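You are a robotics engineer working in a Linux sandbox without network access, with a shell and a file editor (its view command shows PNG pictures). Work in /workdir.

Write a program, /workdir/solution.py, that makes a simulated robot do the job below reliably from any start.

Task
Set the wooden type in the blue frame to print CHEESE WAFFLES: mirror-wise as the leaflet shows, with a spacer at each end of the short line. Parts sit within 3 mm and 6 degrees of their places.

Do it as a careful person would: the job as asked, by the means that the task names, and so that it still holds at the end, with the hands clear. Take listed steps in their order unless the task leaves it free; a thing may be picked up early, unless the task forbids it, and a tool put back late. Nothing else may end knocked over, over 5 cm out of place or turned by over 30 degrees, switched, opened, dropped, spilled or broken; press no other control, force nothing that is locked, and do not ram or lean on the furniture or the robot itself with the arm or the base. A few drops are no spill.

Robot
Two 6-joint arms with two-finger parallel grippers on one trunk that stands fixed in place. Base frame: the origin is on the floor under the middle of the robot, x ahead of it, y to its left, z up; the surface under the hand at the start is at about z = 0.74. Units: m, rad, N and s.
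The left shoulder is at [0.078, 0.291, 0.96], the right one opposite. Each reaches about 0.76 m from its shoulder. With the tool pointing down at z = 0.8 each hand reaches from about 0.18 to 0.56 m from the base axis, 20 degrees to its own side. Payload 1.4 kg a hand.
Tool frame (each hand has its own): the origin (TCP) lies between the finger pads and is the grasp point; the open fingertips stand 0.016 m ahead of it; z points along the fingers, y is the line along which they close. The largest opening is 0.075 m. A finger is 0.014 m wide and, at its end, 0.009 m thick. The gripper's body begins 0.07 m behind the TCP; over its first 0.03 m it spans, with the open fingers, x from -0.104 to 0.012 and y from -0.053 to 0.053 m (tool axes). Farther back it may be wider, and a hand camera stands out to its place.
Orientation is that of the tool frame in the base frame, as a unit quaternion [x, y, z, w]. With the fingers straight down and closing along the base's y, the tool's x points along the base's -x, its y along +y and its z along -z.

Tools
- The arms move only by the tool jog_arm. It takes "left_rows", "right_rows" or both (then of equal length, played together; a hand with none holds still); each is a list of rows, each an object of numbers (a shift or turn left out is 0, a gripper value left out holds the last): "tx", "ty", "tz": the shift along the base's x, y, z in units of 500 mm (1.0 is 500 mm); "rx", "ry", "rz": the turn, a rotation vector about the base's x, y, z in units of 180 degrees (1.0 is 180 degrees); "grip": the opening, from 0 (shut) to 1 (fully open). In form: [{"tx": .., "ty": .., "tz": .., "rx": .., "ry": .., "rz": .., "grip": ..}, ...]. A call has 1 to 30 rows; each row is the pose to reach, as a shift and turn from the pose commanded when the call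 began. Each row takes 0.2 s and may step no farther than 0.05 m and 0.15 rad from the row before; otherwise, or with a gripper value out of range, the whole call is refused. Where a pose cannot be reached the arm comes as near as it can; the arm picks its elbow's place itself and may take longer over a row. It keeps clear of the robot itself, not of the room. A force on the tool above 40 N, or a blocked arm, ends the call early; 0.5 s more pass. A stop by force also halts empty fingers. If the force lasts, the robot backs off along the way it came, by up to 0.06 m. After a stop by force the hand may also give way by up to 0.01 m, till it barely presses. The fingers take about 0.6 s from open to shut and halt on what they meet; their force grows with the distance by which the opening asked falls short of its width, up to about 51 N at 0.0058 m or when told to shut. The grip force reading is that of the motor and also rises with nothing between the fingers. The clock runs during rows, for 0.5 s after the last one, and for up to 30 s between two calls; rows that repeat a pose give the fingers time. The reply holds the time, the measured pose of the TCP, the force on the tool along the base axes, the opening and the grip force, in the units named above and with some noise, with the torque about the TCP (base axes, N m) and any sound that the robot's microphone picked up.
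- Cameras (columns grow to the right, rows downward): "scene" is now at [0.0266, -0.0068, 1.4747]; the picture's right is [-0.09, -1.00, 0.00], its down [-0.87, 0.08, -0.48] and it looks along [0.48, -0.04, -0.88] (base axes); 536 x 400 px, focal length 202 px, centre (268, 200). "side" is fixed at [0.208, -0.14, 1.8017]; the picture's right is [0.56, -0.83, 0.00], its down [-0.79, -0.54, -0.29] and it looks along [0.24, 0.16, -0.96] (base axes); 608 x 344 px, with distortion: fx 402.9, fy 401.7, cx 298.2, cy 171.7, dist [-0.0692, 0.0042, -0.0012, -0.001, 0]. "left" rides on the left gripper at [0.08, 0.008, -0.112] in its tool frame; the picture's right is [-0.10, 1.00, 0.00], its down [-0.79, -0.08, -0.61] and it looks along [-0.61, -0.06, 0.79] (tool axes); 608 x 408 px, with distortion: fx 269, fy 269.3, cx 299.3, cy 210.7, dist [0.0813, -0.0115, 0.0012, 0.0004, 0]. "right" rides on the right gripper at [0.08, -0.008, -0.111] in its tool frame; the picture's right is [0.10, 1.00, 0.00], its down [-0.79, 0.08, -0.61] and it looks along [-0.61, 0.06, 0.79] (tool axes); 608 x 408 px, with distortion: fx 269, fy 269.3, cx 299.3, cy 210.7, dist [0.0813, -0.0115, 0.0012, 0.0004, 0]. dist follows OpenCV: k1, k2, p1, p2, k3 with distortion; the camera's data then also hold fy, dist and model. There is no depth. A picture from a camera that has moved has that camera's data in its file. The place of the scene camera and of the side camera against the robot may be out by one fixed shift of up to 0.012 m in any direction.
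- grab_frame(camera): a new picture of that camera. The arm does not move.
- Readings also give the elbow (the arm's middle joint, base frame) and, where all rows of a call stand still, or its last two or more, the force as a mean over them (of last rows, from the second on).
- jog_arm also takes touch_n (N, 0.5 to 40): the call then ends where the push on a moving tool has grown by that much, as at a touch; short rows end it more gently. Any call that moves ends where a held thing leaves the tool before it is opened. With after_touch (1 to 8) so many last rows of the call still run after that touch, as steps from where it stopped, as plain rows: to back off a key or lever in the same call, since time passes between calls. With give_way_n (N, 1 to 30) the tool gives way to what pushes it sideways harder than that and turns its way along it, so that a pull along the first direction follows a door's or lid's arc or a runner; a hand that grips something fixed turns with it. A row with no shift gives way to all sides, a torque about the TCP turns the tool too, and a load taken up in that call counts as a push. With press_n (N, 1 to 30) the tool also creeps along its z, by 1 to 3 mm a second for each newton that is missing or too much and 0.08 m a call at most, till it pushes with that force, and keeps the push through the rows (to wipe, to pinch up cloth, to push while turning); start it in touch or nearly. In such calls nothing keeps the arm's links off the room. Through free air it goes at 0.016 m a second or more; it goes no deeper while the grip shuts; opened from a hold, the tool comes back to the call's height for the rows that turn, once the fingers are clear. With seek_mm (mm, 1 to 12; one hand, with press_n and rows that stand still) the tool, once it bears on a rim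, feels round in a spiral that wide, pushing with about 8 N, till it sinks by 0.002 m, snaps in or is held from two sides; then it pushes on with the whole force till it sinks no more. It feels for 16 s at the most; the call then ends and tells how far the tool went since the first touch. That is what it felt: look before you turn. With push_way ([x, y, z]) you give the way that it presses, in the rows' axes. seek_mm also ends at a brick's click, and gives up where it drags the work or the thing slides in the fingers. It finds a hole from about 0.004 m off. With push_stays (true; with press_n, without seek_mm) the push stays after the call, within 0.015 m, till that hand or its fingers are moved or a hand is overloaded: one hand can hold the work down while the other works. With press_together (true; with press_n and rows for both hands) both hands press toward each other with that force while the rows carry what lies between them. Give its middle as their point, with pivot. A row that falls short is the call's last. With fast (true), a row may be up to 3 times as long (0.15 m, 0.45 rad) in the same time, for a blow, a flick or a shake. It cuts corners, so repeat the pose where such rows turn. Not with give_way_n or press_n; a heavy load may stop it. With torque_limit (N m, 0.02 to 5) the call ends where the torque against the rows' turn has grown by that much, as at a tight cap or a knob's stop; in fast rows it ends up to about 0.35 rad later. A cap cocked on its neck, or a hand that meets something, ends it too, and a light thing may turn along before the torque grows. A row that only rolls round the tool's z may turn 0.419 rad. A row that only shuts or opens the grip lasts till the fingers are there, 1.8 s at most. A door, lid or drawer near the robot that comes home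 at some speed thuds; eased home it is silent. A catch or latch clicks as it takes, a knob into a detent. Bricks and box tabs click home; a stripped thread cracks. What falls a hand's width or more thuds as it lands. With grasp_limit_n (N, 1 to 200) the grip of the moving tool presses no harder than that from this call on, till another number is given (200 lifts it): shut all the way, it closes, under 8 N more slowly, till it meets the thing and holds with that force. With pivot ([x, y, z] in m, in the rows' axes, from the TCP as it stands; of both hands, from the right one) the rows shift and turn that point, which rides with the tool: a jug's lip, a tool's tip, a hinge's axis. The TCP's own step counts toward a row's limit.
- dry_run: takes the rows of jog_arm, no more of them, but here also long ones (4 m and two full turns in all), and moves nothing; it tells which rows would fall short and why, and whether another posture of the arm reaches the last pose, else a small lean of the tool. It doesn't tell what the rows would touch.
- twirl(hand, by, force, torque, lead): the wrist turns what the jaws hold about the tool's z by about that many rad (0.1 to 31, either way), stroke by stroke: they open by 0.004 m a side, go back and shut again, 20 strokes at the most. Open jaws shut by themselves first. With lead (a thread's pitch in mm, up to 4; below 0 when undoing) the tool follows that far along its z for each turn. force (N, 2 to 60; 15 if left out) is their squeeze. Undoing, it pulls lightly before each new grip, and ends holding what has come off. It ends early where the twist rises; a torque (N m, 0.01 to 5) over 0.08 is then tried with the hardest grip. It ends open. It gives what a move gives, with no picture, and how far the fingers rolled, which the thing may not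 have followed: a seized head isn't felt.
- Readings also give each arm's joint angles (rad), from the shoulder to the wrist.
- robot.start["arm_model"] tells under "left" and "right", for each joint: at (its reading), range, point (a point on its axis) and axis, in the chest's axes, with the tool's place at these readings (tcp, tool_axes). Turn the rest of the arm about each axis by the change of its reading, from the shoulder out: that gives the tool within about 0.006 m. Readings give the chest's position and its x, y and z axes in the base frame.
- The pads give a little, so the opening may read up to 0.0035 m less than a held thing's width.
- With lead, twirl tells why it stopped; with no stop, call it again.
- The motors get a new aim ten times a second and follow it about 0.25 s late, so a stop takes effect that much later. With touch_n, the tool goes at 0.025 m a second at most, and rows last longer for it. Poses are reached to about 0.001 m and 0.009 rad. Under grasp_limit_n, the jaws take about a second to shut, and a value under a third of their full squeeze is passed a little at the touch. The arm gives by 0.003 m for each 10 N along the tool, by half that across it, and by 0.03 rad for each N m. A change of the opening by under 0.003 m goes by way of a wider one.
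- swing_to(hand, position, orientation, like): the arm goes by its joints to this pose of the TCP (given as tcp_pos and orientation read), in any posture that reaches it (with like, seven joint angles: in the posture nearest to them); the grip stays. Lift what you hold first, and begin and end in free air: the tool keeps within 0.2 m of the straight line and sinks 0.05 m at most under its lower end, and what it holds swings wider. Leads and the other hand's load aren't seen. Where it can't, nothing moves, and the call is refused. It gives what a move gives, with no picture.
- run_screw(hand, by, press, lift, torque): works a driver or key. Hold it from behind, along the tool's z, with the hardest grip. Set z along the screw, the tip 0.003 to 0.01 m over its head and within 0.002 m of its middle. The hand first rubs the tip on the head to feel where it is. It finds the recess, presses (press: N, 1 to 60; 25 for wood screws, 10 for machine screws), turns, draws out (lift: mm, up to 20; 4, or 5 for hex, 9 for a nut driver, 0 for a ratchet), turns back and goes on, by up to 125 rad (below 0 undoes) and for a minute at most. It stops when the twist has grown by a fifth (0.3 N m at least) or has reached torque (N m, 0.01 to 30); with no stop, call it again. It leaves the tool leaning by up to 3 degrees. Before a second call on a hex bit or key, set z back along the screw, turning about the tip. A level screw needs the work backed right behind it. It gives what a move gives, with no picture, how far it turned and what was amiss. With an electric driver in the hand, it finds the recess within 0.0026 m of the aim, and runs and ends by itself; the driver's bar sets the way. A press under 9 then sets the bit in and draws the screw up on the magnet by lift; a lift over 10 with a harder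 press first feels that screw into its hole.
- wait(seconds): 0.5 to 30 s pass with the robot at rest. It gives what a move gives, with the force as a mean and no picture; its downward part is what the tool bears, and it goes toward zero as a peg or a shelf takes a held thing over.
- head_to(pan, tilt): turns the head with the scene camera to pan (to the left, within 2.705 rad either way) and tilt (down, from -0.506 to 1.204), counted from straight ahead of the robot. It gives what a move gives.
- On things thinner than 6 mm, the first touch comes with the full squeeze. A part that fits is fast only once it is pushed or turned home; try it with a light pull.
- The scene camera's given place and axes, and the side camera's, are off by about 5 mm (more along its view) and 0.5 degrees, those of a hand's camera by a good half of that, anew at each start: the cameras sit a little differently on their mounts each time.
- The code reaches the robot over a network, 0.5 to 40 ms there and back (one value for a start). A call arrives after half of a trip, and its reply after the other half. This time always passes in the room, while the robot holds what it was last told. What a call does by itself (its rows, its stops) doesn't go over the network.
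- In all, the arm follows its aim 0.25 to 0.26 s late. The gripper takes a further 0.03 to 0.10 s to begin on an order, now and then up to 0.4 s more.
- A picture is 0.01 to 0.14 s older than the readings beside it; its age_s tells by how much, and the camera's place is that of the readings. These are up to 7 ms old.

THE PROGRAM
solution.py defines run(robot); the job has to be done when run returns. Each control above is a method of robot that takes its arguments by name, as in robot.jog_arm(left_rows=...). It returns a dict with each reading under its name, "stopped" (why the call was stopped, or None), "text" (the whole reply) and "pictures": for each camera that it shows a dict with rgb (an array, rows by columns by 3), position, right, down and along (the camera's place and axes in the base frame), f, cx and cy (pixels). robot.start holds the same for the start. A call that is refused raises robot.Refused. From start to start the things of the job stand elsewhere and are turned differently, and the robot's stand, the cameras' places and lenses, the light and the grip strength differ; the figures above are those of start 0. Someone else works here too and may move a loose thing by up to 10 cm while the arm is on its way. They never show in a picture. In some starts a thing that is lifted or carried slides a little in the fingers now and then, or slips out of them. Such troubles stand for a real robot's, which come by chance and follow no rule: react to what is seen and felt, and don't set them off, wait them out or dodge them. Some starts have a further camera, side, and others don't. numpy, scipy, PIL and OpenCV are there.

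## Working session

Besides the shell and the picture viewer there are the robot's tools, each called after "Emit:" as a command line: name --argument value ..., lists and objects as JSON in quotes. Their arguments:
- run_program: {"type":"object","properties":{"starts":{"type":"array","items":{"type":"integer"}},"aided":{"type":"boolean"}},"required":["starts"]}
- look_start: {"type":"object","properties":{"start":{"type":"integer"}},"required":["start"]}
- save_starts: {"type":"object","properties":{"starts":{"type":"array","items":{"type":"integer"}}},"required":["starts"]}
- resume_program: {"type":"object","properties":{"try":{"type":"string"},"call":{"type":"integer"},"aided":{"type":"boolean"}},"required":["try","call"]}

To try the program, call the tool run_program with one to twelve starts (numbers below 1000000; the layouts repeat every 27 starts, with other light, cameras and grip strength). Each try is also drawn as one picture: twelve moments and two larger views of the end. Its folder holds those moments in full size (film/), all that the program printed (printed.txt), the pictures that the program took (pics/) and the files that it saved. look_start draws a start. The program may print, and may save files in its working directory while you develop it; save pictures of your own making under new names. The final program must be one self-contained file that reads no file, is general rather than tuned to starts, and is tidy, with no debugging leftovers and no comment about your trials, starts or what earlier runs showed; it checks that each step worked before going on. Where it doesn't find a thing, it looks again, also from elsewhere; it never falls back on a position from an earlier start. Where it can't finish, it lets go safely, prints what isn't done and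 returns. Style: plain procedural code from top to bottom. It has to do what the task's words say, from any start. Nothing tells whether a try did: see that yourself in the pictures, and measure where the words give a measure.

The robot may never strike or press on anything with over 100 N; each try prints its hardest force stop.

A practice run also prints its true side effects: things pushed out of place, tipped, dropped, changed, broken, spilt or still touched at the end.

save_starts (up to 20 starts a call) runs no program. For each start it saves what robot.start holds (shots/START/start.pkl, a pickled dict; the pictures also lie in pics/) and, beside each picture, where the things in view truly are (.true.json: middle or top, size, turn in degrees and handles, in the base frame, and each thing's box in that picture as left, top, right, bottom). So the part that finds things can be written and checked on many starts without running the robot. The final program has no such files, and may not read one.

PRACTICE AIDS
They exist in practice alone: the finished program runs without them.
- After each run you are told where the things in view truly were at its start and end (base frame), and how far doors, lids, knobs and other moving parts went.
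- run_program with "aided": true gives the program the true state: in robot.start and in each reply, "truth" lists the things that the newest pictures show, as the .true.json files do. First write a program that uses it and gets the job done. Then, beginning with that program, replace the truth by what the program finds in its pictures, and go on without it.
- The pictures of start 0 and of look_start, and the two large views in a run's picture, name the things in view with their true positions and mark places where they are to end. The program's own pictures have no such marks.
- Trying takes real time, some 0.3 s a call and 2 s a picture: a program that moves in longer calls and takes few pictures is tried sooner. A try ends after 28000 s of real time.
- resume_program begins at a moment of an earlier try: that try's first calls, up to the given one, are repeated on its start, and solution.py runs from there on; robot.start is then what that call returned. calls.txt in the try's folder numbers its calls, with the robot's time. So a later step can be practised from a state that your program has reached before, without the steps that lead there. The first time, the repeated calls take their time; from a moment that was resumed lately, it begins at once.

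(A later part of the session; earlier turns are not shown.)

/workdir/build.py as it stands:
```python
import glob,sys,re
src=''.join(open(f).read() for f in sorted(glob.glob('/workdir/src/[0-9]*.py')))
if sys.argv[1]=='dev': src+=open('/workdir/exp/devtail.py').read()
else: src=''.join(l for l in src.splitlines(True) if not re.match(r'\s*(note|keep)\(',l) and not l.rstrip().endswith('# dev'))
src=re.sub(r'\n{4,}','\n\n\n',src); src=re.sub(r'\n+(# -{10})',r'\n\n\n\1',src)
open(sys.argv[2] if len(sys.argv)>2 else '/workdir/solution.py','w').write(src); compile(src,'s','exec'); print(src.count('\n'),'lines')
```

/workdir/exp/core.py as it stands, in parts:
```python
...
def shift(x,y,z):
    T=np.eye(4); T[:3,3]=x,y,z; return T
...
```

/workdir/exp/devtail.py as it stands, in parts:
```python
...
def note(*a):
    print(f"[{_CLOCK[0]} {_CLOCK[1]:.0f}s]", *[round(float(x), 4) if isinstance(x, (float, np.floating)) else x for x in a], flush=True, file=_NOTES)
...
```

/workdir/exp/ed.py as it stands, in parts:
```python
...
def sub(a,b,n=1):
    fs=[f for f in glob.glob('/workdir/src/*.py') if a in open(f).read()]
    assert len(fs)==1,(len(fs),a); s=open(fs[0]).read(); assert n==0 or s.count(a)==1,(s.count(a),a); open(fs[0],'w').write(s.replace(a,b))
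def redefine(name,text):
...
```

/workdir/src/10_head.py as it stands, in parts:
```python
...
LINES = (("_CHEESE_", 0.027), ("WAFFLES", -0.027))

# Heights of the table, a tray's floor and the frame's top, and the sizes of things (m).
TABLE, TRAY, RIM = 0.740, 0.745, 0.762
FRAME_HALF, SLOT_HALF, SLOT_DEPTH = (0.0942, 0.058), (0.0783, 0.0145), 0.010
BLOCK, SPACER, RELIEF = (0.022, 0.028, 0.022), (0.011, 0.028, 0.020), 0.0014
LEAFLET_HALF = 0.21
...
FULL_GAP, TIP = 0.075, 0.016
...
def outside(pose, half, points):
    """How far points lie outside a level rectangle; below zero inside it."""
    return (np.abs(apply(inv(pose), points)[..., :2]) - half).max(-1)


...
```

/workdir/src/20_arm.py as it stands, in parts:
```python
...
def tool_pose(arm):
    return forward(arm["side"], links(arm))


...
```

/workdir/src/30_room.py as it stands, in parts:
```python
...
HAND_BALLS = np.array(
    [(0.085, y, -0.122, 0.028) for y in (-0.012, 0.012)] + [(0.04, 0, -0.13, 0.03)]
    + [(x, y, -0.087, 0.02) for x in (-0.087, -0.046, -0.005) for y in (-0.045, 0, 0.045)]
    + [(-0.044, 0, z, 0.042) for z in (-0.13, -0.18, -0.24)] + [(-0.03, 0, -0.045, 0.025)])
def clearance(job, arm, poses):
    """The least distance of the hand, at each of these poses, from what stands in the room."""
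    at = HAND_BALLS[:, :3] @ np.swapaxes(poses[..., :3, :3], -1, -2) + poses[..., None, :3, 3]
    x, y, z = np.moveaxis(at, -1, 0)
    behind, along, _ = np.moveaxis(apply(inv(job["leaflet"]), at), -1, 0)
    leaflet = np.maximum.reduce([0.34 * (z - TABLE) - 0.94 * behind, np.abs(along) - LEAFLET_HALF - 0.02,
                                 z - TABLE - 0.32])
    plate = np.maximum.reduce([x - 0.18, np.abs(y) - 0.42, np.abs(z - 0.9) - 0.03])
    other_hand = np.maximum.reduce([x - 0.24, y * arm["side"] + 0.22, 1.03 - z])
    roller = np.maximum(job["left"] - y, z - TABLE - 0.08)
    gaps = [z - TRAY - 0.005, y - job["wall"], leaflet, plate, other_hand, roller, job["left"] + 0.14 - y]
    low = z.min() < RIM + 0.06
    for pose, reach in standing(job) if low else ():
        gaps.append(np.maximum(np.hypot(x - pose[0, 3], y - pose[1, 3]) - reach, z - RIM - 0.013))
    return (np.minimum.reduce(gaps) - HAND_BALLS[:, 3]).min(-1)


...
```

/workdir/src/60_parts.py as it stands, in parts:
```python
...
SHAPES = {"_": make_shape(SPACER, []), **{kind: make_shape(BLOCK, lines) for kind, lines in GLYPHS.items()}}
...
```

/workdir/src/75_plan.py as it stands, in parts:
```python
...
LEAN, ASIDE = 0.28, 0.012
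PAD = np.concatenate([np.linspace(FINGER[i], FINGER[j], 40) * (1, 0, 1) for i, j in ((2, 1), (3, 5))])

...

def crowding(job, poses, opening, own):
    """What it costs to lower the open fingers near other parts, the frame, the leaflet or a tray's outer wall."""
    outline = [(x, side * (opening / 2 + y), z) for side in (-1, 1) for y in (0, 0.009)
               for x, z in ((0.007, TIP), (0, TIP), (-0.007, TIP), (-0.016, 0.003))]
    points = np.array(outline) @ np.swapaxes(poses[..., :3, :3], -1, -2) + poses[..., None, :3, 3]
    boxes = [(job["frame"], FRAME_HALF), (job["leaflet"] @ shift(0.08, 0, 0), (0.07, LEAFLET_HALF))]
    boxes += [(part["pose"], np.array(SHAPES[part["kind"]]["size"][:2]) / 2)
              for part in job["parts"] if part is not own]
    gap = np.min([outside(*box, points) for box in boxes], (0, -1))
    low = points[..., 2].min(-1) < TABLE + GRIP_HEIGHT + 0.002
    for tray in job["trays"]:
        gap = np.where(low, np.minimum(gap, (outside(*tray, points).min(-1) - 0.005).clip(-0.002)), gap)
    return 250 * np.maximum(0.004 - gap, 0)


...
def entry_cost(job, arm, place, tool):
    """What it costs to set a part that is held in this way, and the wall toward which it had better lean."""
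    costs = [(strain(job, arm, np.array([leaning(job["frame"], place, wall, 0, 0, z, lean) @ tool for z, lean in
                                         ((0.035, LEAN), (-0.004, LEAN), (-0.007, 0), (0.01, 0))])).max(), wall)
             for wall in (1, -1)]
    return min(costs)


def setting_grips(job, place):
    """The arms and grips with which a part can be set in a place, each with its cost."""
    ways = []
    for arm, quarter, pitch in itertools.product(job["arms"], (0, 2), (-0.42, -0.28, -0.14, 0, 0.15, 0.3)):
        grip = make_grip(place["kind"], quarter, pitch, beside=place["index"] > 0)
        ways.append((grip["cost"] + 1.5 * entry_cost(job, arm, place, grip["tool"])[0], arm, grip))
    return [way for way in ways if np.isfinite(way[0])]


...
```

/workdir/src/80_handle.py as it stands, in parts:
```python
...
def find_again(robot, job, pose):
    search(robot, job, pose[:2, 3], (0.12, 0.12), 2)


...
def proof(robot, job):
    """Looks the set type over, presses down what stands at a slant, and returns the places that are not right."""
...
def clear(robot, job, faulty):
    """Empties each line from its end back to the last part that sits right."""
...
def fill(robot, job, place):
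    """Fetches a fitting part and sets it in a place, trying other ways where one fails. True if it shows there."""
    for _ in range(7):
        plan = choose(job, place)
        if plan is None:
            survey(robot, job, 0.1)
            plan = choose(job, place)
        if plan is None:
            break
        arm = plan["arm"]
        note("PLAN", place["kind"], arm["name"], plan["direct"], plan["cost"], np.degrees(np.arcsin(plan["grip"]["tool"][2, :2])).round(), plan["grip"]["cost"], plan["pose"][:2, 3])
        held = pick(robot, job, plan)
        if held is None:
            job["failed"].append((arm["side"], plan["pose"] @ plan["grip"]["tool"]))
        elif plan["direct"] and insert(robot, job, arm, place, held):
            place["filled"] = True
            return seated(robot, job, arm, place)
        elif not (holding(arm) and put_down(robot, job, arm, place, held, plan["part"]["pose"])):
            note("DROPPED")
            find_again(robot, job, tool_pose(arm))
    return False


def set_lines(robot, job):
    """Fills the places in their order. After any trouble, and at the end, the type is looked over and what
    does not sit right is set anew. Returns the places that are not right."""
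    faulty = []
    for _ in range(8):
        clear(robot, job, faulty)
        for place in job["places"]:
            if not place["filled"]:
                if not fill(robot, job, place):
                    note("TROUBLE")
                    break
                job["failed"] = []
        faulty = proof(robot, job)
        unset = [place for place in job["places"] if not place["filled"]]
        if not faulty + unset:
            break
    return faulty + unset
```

```bash
cd /workdir; cd exp; timeout 500 python3 -c "
import subprocess
" ; cd ..; python3 build.py dev; cd exp; (timeout 560 python3 t_plan.py 16 15 17 1 4 5 > /tmp/plan_old_a.txt 2>&1 &) ; timeout 560 python3 t_plan.py 8 9 10 12 22 24 > /tmp/plan_old_b.txt 2>&1; sleep 5; cat /tmp/plan_old_*.txt; head -30 dv.py
```

```text
1705 lines
16 22 _:l-11>r17 C:r-11>r9 H:r0 E:l0 E:l0 S:r0 E:r0>r0 _:r17s-3r-9(4.3)>r0 W:l0(4.2)>r17(3.3) A:r17 F:r9 F:l-23>r0 L:r0 E:r0r9(3.6)>r0 S:r-16
15 21 _:r0 C:r0 H:r-24 E:r9 E:l0(1.7)>r-24 S:r-39s6r-7(4.0)[[399. 186.] free0.9 el53]>r-24 E:l0(2.3)>r-24 _:l0(3.9)>r-24(2.7) W:r-32(1.6)>r0 A:l0>r-24 F:r0 F:r-32>r0 L:r-8 E:r-39(2.4)[[398. 177.] free1.0 el48]>r-8 S:r-49(4.0)[[413. 181.] free1.0 el44]>r-16
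17 18 _:r17 C:r0 H:r0 E:r0 E:l-23>r0 S:r0 E:l-45(1.7)[[417. 159.] free1.0 el43]>r0 _:l0>r0 W:r0 A:l-11>r0 F:r0 F:r-16 L:r-8 E:l-39(2.2)[[386. 118.] free1.0 el39]>r0 S:r-8
1 16 _:r0 C:r-32>r0 H:r-24 E:r0 E:r-23>r0 S:r0 E:r0s-10(1.8)>r-8 _:l-24 W:l-32(1.7)>r9 A:l0>r-16 F:r0 F:l-32(1.6)>l-24 L:r-45(1.7)[[406. 179.] free1.0 el46]>r0 E:r-39(2.2)[[191. 158.] free1.0 el46]>r-16 S:r-32(1.6)>r0
4 6 _:r9 C:r-16 H:r0 E:r0 E:l-16 S:r-8 E:l-11>r-16 _:l-39s2r-14(5.5)[[199. 164.] free1.0 el37]>r-24 W:l0 A:l0 F:l0 F:r-24 L:r-16 E:l0>l-8 S:r-24
5 12 _:l-8 C:r-16 H:r-16 E:l-16 E:r-24 S:r0 E:l0r9(1.6)>l0 _:r17 W:l0r-18(4.5)>l-8 A:l-11>l0 F:l0 F:r-8 L:r0 E:r0r18(4.8)>r9 S:r0(1.5)>r17
8 10 _:l0 C:r0 H:r0 E:l0 E:r0 S:r-8 E:l0>l0 _:l-16 W:l-32s-5r-8(2.2)>l0 A:l-23>l0 F:l-8 F:l0r-9(2.4)>l0 L:r-24 E:l0(1.5) S:r-11>r-8
9 17 _:r0 C:l-45(3.4)[[417. 159.] free1.0 el43]>r-16 H:r-32(1.5)>r-16 E:r-24 E:r9 S:r-24 E:l0(1.7)>l-24 _:l-45(2.9)[[417. 159.] free1.0 el43]>l-24 W:r0 A:l-45(2.3)[[417. 159.] free1.0 el43]>r-16 F:r0 F:l-23(1.6)>l-24 L:r-32(1.6)>r-8 E:l0(2.6)>l-16 S:r0r-9(1.6)>r-16
10 16 _:r0 C:r-32(1.5)>r0 H:r0>r0 E:r-16 E:l0>r-16 S:r-8 E:l0>r-16 _:l-24 W:l-49s-24r12(10.8)[[185. 196.] free1.0 el50]>r0 A:l-45(2.3)[[417. 159.] free1.0 el43]>r0 F:r-23>r0 F:l0>r-16 L:r0 E:r-32(1.7)>r0 S:r-32>r0
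12 28 _:r-24 C:r-32r-16(2.9)>r-24 H:r-24 E:l17(3.6) E:l-23s-10(3.9)>l17(2.4) S:r0(3.6)>l17(2.7) E:l-39(4.4)[[408. 158.] free1.0 el46]>l17(2.1) _:l-24(3.0) W:r0>r-8 A:l-45(2.7)[[417. 159.] free1.0 el43]>r-16 F:l-16 F:r-39(1.9)[[191. 158.] free1.0 el46]>l-24 L:r0(1.5)>l-24 E:r-45s-10(3.8)[[407. 180.] free1.0 el46]>l0 S:r0(3.0)>l-24
22 15 _:r0 C:r-8 H:r-39(2.4)[[398. 177.] free1.0 el48]>r0 E:r0 E:r0 S:r0 E:l0>r-8 _:l-39s-10(2.8)[[408. 158.] free1.0 el46]>r0 W:r-39(2.6)[[398. 178.] free1.0 el48]>r0 A:l-45s20(3.1)[[417. 159.] free1.0 el43]>r0 F:l0>r-8 F:r0(1.5) L:r-32>r0 E:l-11>r0 S:r-8
24 16 _:r0 C:r0>r0 H:r-8 E:r-8 E:l0>r0 S:r-8 E:l0>r-8 _:l-23(1.7)>r-24 W:l0>r0 A:l0>r0 F:l0>r0 F:r0(1.5) L:r0 E:l-32(1.7)>r-8 S:r-39(1.6)[[398. 177.] free1.0 el48]>r-16
import pickle,glob,sys,os,json,time
import numpy as np
np.set_printoptions(precision=2,suppress=True,linewidth=220,legacy='1.25')
def note(*a): pass
def keep(*a,**k): pass
exec(''.join(open(f).read() for f in sorted(glob.glob('/workdir/src/[0-9]*.py'))))
TRUTH=pickle.load(open('/workdir/exp/truth.pkl','rb'))
def load(run):
    D=pickle.load(open(f'/workdir/runs/{run}/log.pkl','rb')); D['run']=run; D['start_no']=int(run.split('start')[1])
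    D['files']=sorted((f for f in glob.glob(f'/workdir/runs/{run}/pics/*.png') if not os.path.basename(f).startswith('000')),key=lambda f:int(os.path.basename(f).split('_')[0]))
    calls=[i+1 for i,e in enumerate(D['log']) if e[0]=='grab_frame']; D['file']=dict(zip(calls,D['files']))
    D['looks']=[k for k in D['kept'] if k['tag']=='look']; return D
def rawpic(D,call):
    p=list(D['log'][call-1][2]['pictures'].values())[0]; return dict(p,rgb=cv2.imread(D['file'][call])[...,::-1].copy())
def getpic(D,k):
    arm=k['arm']; pic=hand_picture(arm,rawpic(D,k['call']),arm['gap']); x,y=k['job']['frame'][:2,3]
    balance(pic, x + np.arange(-0.12, 0.24, 0.005), y + np.arange(-0.48, 0.48, 0.005)); return pic
def truth(D):
    return [('_' if 'spacer' in t['name'] else t['name'][7].upper(),level(*t['centre'][:2],.745 if t['centre'][2]>.7535 else .74,np.radians(t['yaw']))) for t in TRUTH[D['start_no']%27] if 'frame' not in t['name']]
def u8(a): return np.clip(a,0,255).astype(np.uint8)
def sheet(tiles,n,name='a',scale=1):
    tiles=[u8(t) for t in tiles]; tiles+=[0*tiles[0]]*(-len(tiles)%n)
    im=np.vstack([np.hstack(tiles[i:i+n]) for i in range(0,len(tiles),n)])
    cv2.imwrite(f'/workdir/view/{name}.png',cv2.resize(im,None,fx=scale,fy=scale,interpolation=cv2.INTER_AREA if scale<1 else cv2.INTER_CUBIC)[...,::-1])
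def outline(im,pic,kind,pose,col,z=1,org=(0,0)):
    c=(project(pic,apply(pose,SHAPES[kind]['corners']))-org+.5)*z-.5
    for f in FACES: cv2.polylines(im,[np.round(c[list(f)]*16).astype(np.int32)],True,col,1,cv2.LINE_AA,4)
def fit_tile(D,k,half=70,z=3,draw=True):
    pic=getpic(D,k); P=k['fit']['pose'] if k['fit'] else k['guess']; u=project(pic,apply(P,[0,0,.01])); org=np.round(u).astype(int)-half
    im=cv2.resize(u8(cv2.getRectSubPix(pic['rgb'],(2*half,2*half),tuple(org+half-.5))),None,fx=z,fy=z,interpolation=cv2.INTER_CUBIC)
```

```bash
cd /workdir; cat exp/ed.py; PYTHONPATH=exp python3 - <<'EOF'
from ed import *
sub("""TABLE, TRAY, RIM = 0.740, 0.745, 0.762""","""TABLE, TRAY, TRAY_WALL, RIM = 0.740, 0.745, 0.755, 0.762""")
sub("""# Heights of the table, a tray's floor and the frame's top, and the sizes of things (m).""","""# Heights of the table, a tray's floor and wall and the frame's top, and the sizes of things (m).""")
sub("""    plate = np.maximum.reduce([x - 0.18, np.abs(y) - 0.42, np.abs(z - 0.9) - 0.03])
""","""    plate = np.maximum.reduce([x - np.interp(np.abs(y), (0.15, 0.25), (0.18, 0.155)), np.abs(y) - 0.42, z - 0.91])
    plate -= 0.012 * (HAND_BALLS[:, 3] > 0.04)
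""")
redefine("crowding",'''def crowding(job, poses, opening, own):
    """What it costs to lower the open fingers near other parts, the frame, the leaflet or a tray's wall."""
    outline = [(x, side * (opening / 2 + y), z) for side in (-1, 1) for y in (0, 0.009) for x, z in UNDERSIDE]
    points = np.array(outline) @ np.swapaxes(poses[..., :3, :3], -1, -2) + poses[..., None, :3, 3]
    boxes = [(job["frame"], FRAME_HALF, RIM), (job["leaflet"] @ shift(0.08, 0, 0), (0.07, LEAFLET_HALF), RIM + 0.2)]
    boxes += [(part["pose"], np.array(SHAPES[part["kind"]]["size"][:2]) / 2, part["pose"][2, 3] + BLOCK[2])
              for part in job["parts"] if part is not own]
    gaps = [np.maximum(outside(pose, half, points), points[..., 2] - top) for pose, half, top in boxes]
    gaps += [np.maximum(np.abs(outside(*tray, points) + 0.002) - 0.007, points[..., 2] - TRAY_WALL)
             for tray in job["trays"]]
    return 250 * np.maximum(0.004 - np.min(gaps, (0, -1)), 0)
''')
sub("""PAD = np.concatenate(""","""# Points (x, z in the tool frame) along a finger's lower outline, which widens in steps toward its root.
UNDERSIDE = ((0.007, TIP), (0, TIP), (-0.007, TIP), (-0.02, 0.004), (-0.033, 0.004), (-0.05, -0.014))
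PAD = np.concatenate(""")
sub("""        ways.append((grip["cost"] + 1.5 * entry_cost(job, arm, place, grip["tool"])[0], arm, grip))
""","""        grazing = place["index"] > 0 and pitch > 0 and grip["tool"][0, 0] < 0
        ways.append((grip["cost"] + 1.5 * (entry_cost(job, arm, place, grip["tool"])[0] + grazing), arm, grip))
""")
sub('''    """The arms and grips with which a part can be set in a place, each with its cost."""''','''    """The arms and grips with which a part can be set in a place, each with its cost. Fingers whose wide
    side dips over the neighbour may graze it."""''')
EOF
python3 build.py dev; cd exp; (timeout 560 python3 t_plan.py 16 15 17 1 4 5 > /tmp/plan_new_a.txt 2>&1 &) ; timeout 560 python3 t_plan.py 8 9 10 12 22 24 > /tmp/plan_new_b.txt 2>&1; sleep 8; cat /tmp/plan_new_*.txt | sed -E 's/\[\[[^]]*\][^]]*\]//g'; echo; cat /tmp/plan_old_*.txt | sed -E 's/\[\[[^]]*\][^]]*\]//g'
```

```text
import glob
def sub(a,b,n=1):
    fs=[f for f in glob.glob('/workdir/src/*.py') if a in open(f).read()]
    assert len(fs)==1,(len(fs),a); s=open(fs[0]).read(); assert n==0 or s.count(a)==1,(s.count(a),a); open(fs[0],'w').write(s.replace(a,b))
def redefine(name,text):
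    import re
    for f in glob.glob('/workdir/src/*.py'):
        s=open(f).read(); m=re.search(r'^def '+name+r'\(.*?\n(?=\n\n|\Z)',s,re.S|re.M)
        if m:
            rest=s[m.end():]
            open(f,'w').write(s[:m.start()]+(text.strip('\n')+'\n'+rest if text else rest.lstrip('\n'))); return
    raise KeyError(name)
1708 lines
16 21 _:l-11>r17 C:r9 H:r0 E:l0 E:l0 S:r0 E:r0>r0 _:r9(2.3) W:l0(4.2)>r17(3.3) A:r17 F:r9 F:l-23>r0 L:r0 E:r-11(2.5)>r0 S:r-16
15 20 _:r0 C:r0 H:r-24 E:r0 E:l-11(1.9)>r-24 S:r-49(3.8)>r-24 E:l0(2.3)>r-24 _:l0(3.9)>r-24(2.7) W:r-32(1.6)>r0 A:l0>r-24 F:r0 F:r-32>r0 L:r-8 E:r-39(2.4)>r-8 S:r-39s6r-7(3.7)>r-16
17 26 _:l0>r0 C:r0 H:r0 E:r0 E:l-23>r0 S:r0 E:l-45(1.7)>r0 _:r0>r0 W:r0 A:l-11>r0 F:r0 F:r-16 L:r-8 E:r17(1.8)>r0 S:r-8
1 17 _:r-8 C:r-32>r0 H:r-24 E:r0 E:r-23>r0 S:r0 E:r0>r-8 _:l-24 W:l-32(1.7)>r9 A:l0>r-16 F:r0 F:l-32(1.6)>l-24 L:r-45(1.6)>r0 E:r-39(2.1)>r0 S:r-32(1.6)>r0
4 5 _:r9 C:r-16 H:r0 E:r0 E:l-16 S:r-8 E:l-11>r-16 _:l-39s2r-14(5.5)>r-24 W:l0 A:l0 F:l0 F:r-24 L:r-16 E:l0>l-8 S:r-24
5 11 _:l-8 C:r-16 H:r-16 E:l-16 E:r-24 S:r0 E:l0>l0 _:r0(1.6)>l0 W:l0r-18(3.5)>l-8 A:l-11>l0 F:l0 F:r-8 L:r-16 E:r0r9(4.2)>r-24 S:r-24(1.8)
8 13 _:l0 C:r0 H:r0 E:l0 E:r0 S:r-8 E:l0>l0 _:r-24 W:l-32s-5r-8(2.1)>l0 A:l-23>l0 F:l-8 F:l0r-9(2.4)>l0 L:r-24 E:l0 S:r-11>r-8
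9 20 _:r0 C:l-45(3.4)>r-16 H:r-32(1.5)>r-16 E:r-24 E:r0 S:r-24 E:l0(1.6)>l-24 _:l-45(2.3)>l-24 W:r0 A:l-45(2.3)>r-16 F:r0 F:l-23(1.6)>l-24 L:r-32(1.6)>r-8 E:l0>l-16 S:r0r-9(1.6)>r-16
10 19 _:r0 C:r-39>r0 H:r0>r0 E:r-16 E:l0>r-16 S:r-8 E:l0>r-16 _:l-24 W:l-49s-24r12(10.3)>r-16 A:l-45(2.0)>r-16 F:r-23>r0 F:l0>r-16 L:r0 E:r-32(1.7)>r0 S:r-32>r0
12 32 _:r-24 C:r-39(2.7)>r-24 H:r-24 E:l17(3.7) E:l0(3.2)>l17(2.4) S:r0(3.6)>l17(2.7) E:l-39(4.2)>l17(1.9) _:l-24(3.0) W:r0>r-8 A:l-45(2.5)>l-24 F:l-16 F:r-39(1.6)>r-24 L:r0(1.5)>l-24 E:r-45s-10(2.3)>l0 S:r0(3.0)>l-24
22 12 _:r0 C:r-8 H:r-39(2.2)>r0 E:r0 E:r0 S:r0 E:l0>r0 _:l-39s-10(2.8)>r0 W:r-39(2.6)>r0 A:l-45s20(3.1)>r0 F:r0 F:l0>r-8 L:r-32>r0 E:l-11>r0 S:r-8
24 17 _:r0 C:r0>r0 H:r-8 E:r-8 E:l0>r0 S:r-8 E:l0>r-8 _:l-23(1.7)>r-24 W:l0>r0 A:l0>r0 F:l0>r0 F:r-45>r0 L:r0 E:l-32(1.7)>r-8 S:r-39(1.6)>r-16

16 22 _:l-11>r17 C:r-11>r9 H:r0 E:l0 E:l0 S:r0 E:r0>r0 _:r17s-3r-9(4.3)>r0 W:l0(4.2)>r17(3.3) A:r17 F:r9 F:l-23>r0 L:r0 E:r0r9(3.6)>r0 S:r-16
15 21 _:r0 C:r0 H:r-24 E:r9 E:l0(1.7)>r-24 S:r-39s6r-7(4.0)>r-24 E:l0(2.3)>r-24 _:l0(3.9)>r-24(2.7) W:r-32(1.6)>r0 A:l0>r-24 F:r0 F:r-32>r0 L:r-8 E:r-39(2.4)>r-8 S:r-49(4.0)>r-16
17 18 _:r17 C:r0 H:r0 E:r0 E:l-23>r0 S:r0 E:l-45(1.7)>r0 _:l0>r0 W:r0 A:l-11>r0 F:r0 F:r-16 L:r-8 E:l-39(2.2)>r0 S:r-8
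1 16 _:r0 C:r-32>r0 H:r-24 E:r0 E:r-23>r0 S:r0 E:r0s-10(1.8)>r-8 _:l-24 W:l-32(1.7)>r9 A:l0>r-16 F:r0 F:l-32(1.6)>l-24 L:r-45(1.7)>r0 E:r-39(2.2)>r-16 S:r-32(1.6)>r0
4 6 _:r9 C:r-16 H:r0 E:r0 E:l-16 S:r-8 E:l-11>r-16 _:l-39s2r-14(5.5)>r-24 W:l0 A:l0 F:l0 F:r-24 L:r-16 E:l0>l-8 S:r-24
5 12 _:l-8 C:r-16 H:r-16 E:l-16 E:r-24 S:r0 E:l0r9(1.6)>l0 _:r17 W:l0r-18(4.5)>l-8 A:l-11>l0 F:l0 F:r-8 L:r0 E:r0r18(4.8)>r9 S:r0(1.5)>r17
8 10 _:l0 C:r0 H:r0 E:l0 E:r0 S:r-8 E:l0>l0 _:l-16 W:l-32s-5r-8(2.2)>l0 A:l-23>l0 F:l-8 F:l0r-9(2.4)>l0 L:r-24 E:l0(1.5) S:r-11>r-8
9 17 _:r0 C:l-45(3.4)>r-16 H:r-32(1.5)>r-16 E:r-24 E:r9 S:r-24 E:l0(1.7)>l-24 _:l-45(2.9)>l-24 W:r0 A:l-45(2.3)>r-16 F:r0 F:l-23(1.6)>l-24 L:r-32(1.6)>r-8 E:l0(2.6)>l-16 S:r0r-9(1.6)>r-16
10 16 _:r0 C:r-32(1.5)>r0 H:r0>r0 E:r-16 E:l0>r-16 S:r-8 E:l0>r-16 _:l-24 W:l-49s-24r12(10.8)>r0 A:l-45(2.3)>r0 F:r-23>r0 F:l0>r-16 L:r0 E:r-32(1.7)>r0 S:r-32>r0
12 28 _:r-24 C:r-32r-16(2.9)>r-24 H:r-24 E:l17(3.6) E:l-23s-10(3.9)>l17(2.4) S:r0(3.6)>l17(2.7) E:l-39(4.4)>l17(2.1) _:l-24(3.0) W:r0>r-8 A:l-45(2.7)>r-16 F:l-16 F:r-39(1.9)>l-24 L:r0(1.5)>l-24 E:r-45s-10(3.8)>l0 S:r0(3.0)>l-24
22 15 _:r0 C:r-8 H:r-39(2.4)>r0 E:r0 E:r0 S:r0 E:l0>r-8 _:l-39s-10(2.8)>r0 W:r-39(2.6)>r0 A:l-45s20(3.1)>r0 F:l0>r-8 F:r0(1.5) L:r-32>r0 E:l-11>r0 S:r-8
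24 16 _:r0 C:r0>r0 H:r-8 E:r-8 E:l0>r0 S:r-8 E:l0>r-8 _:l-23(1.7)>r-24 W:l0>r0 A:l0>r0 F:l0>r0 F:r0(1.5) L:r0 E:l-32(1.7)>r-8 S:r-39(1.6)>r-16
```

```bash
cd /workdir; PYTHONPATH=exp python3 - <<'EOF'
from ed import *
sub("""            note("DROPPED")
            find_again(robot, job, tool_pose(arm))
    return False
""","""            note("DROPPED")
            find_again(robot, job, tool_pose(arm))
        if held is not None and plan["direct"]:
            break
    return False
""")
redefine("set_lines",'''def set_lines(robot, job):
    """Fills the places in their order. After any trouble, and at the end, the type is looked over and what
    does not sit right is set anew; a line that keeps giving trouble waits for the other one. Returns the
    places that are not right."""
    faulty, troubles = [], {text: 0 for text, _ in LINES}
    for _ in range(14):
        clear(robot, job, faulty)
        for place in sorted(job["places"], key=lambda place: troubles[place["line"]] // 3):
            if not place["filled"]:
                if not fill(robot, job, place):
                    note("TROUBLE")
                    troubles[place["line"]] += 1
                    break
                job["failed"] = []
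        faulty = proof(robot, job)
        unset = [place for place in job["places"] if not place["filled"]]
        if not faulty + unset:
            break
    return faulty + unset
''')
EOF
sed -n '/^def fill/,$p' src/80_handle.py; cat exp/devtail.py; cat build.py
```

```text
def fill(robot, job, place):
    """Fetches a fitting part and sets it in a place, trying other ways where one fails. True if it shows there."""
    for _ in range(7):
        plan = choose(job, place)
        if plan is None:
            survey(robot, job, 0.1)
            plan = choose(job, place)
        if plan is None:
            break
        arm = plan["arm"]
        note("PLAN", place["kind"], arm["name"], plan["direct"], plan["cost"], np.degrees(np.arcsin(plan["grip"]["tool"][2, :2])).round(), plan["grip"]["cost"], plan["pose"][:2, 3])
        held = pick(robot, job, plan)
        if held is None:
            job["failed"].append((arm["side"], plan["pose"] @ plan["grip"]["tool"]))
        elif plan["direct"] and insert(robot, job, arm, place, held):
            place["filled"] = True
            return seated(robot, job, arm, place)
        elif not (holding(arm) and put_down(robot, job, arm, place, held, plan["part"]["pose"])):
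            note("DROPPED")
            find_again(robot, job, tool_pose(arm))
        if held is not None and plan["direct"]:
            break
    return False


def set_lines(robot, job):
    """Fills the places in their order. After any trouble, and at the end, the type is looked over and what
    does not sit right is set anew; a line that keeps giving trouble waits for the other one. Returns the
    places that are not right."""
    faulty, troubles = [], {text: 0 for text, _ in LINES}
    for _ in range(14):
        clear(robot, job, faulty)
        for place in sorted(job["places"], key=lambda place: troubles[place["line"]] // 3):
            if not place["filled"]:
                if not fill(robot, job, place):
                    note("TROUBLE")
                    troubles[place["line"]] += 1
                    break
                job["failed"] = []
        faulty = proof(robot, job)
        unset = [place for place in job["places"] if not place["filled"]]
        if not faulty + unset:
            break
    return faulty + unset


# ---- development harness
import copy as _copy, pickle as _pickle, time as _time, os as _os, traceback as _tb
np.set_printoptions(precision=4, suppress=True, linewidth=220, legacy='1.25')
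_LOG, _KEPT, _CLOCK = [], [], [0, 0.0]
_NOTES = open('notes.txt', 'w')
def note(*a):
    print(f"[{_CLOCK[0]} {_CLOCK[1]:.0f}s]", *[round(float(x), 4) if isinstance(x, (float, np.floating)) else x for x in a], flush=True, file=_NOTES)
def keep(tag, **k):
    if 'pic' in k: k['pic'] = {a: b for a, b in k['pic'].items() if a not in ('rgb', 'free')}
    if 'job' in k: k['job'] = {a: b for a, b in k['job'].items() if a not in ('ground', 'off_trays', 'arms', 'dice')}
    _KEPT.append(dict(_copy.deepcopy(k), tag=tag, call=_CLOCK[0]))
class _Rec:
    def __init__(s, r): s.r = r; s.start = r.start; s.Refused = r.Refused
    def __getattr__(s, n):
        def f(**k):
            _CLOCK[0] += 1
            try: out = getattr(s.r, n)(**k)
            except s.Refused as e:
                _LOG.append((n, k, str(e))); note('REFUSED', n, e); raise
            _CLOCK[1] = out.get('time_s', _CLOCK[1])
            _LOG.append((n, k, dict({a: b for a, b in out.items() if a != 'text'}, pictures={c: {a: b for a, b in p.items() if a != 'rgb'} for c, p in out.get('pictures', {}).items()})))
            if out.get('stopped'): note('STOPPED', n, out['stopped'])
            return out
        return f
_run = run
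def run(robot):
    t = _time.process_time()
    try: _run(_Rec(robot))
    finally:
        note('cpu', _time.process_time() - t)
        if not _os.environ.get('REPLAY'): _pickle.dump(dict(start=robot.start, log=_LOG, kept=_KEPT), open('log.pkl', 'wb'))
import glob,sys,re
src=''.join(open(f).read() for f in sorted(glob.glob('/workdir/src/[0-9]*.py')))
if sys.argv[1]=='dev': src+=open('/workdir/exp/devtail.py').read()
else: src=''.join(l for l in src.splitlines(True) if not re.match(r'\s*(note|keep)\(',l) and not l.rstrip().endswith('# dev'))
src=re.sub(r'\n{4,}','\n\n\n',src); src=re.sub(r'\n+(# -{10})',r'\n\n\n\1',src)
open(sys.argv[2] if len(sys.argv)>2 else '/workdir/solution.py','w').write(src); compile(src,'s','exec'); print(src.count('\n'),'lines')
```

```bash
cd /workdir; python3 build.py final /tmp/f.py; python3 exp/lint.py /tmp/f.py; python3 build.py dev
```

```text
1647 lines
unused top []
unused keys []
long []
no doc ['turn', 'blend', 'look', 'run']
1712 lines
```

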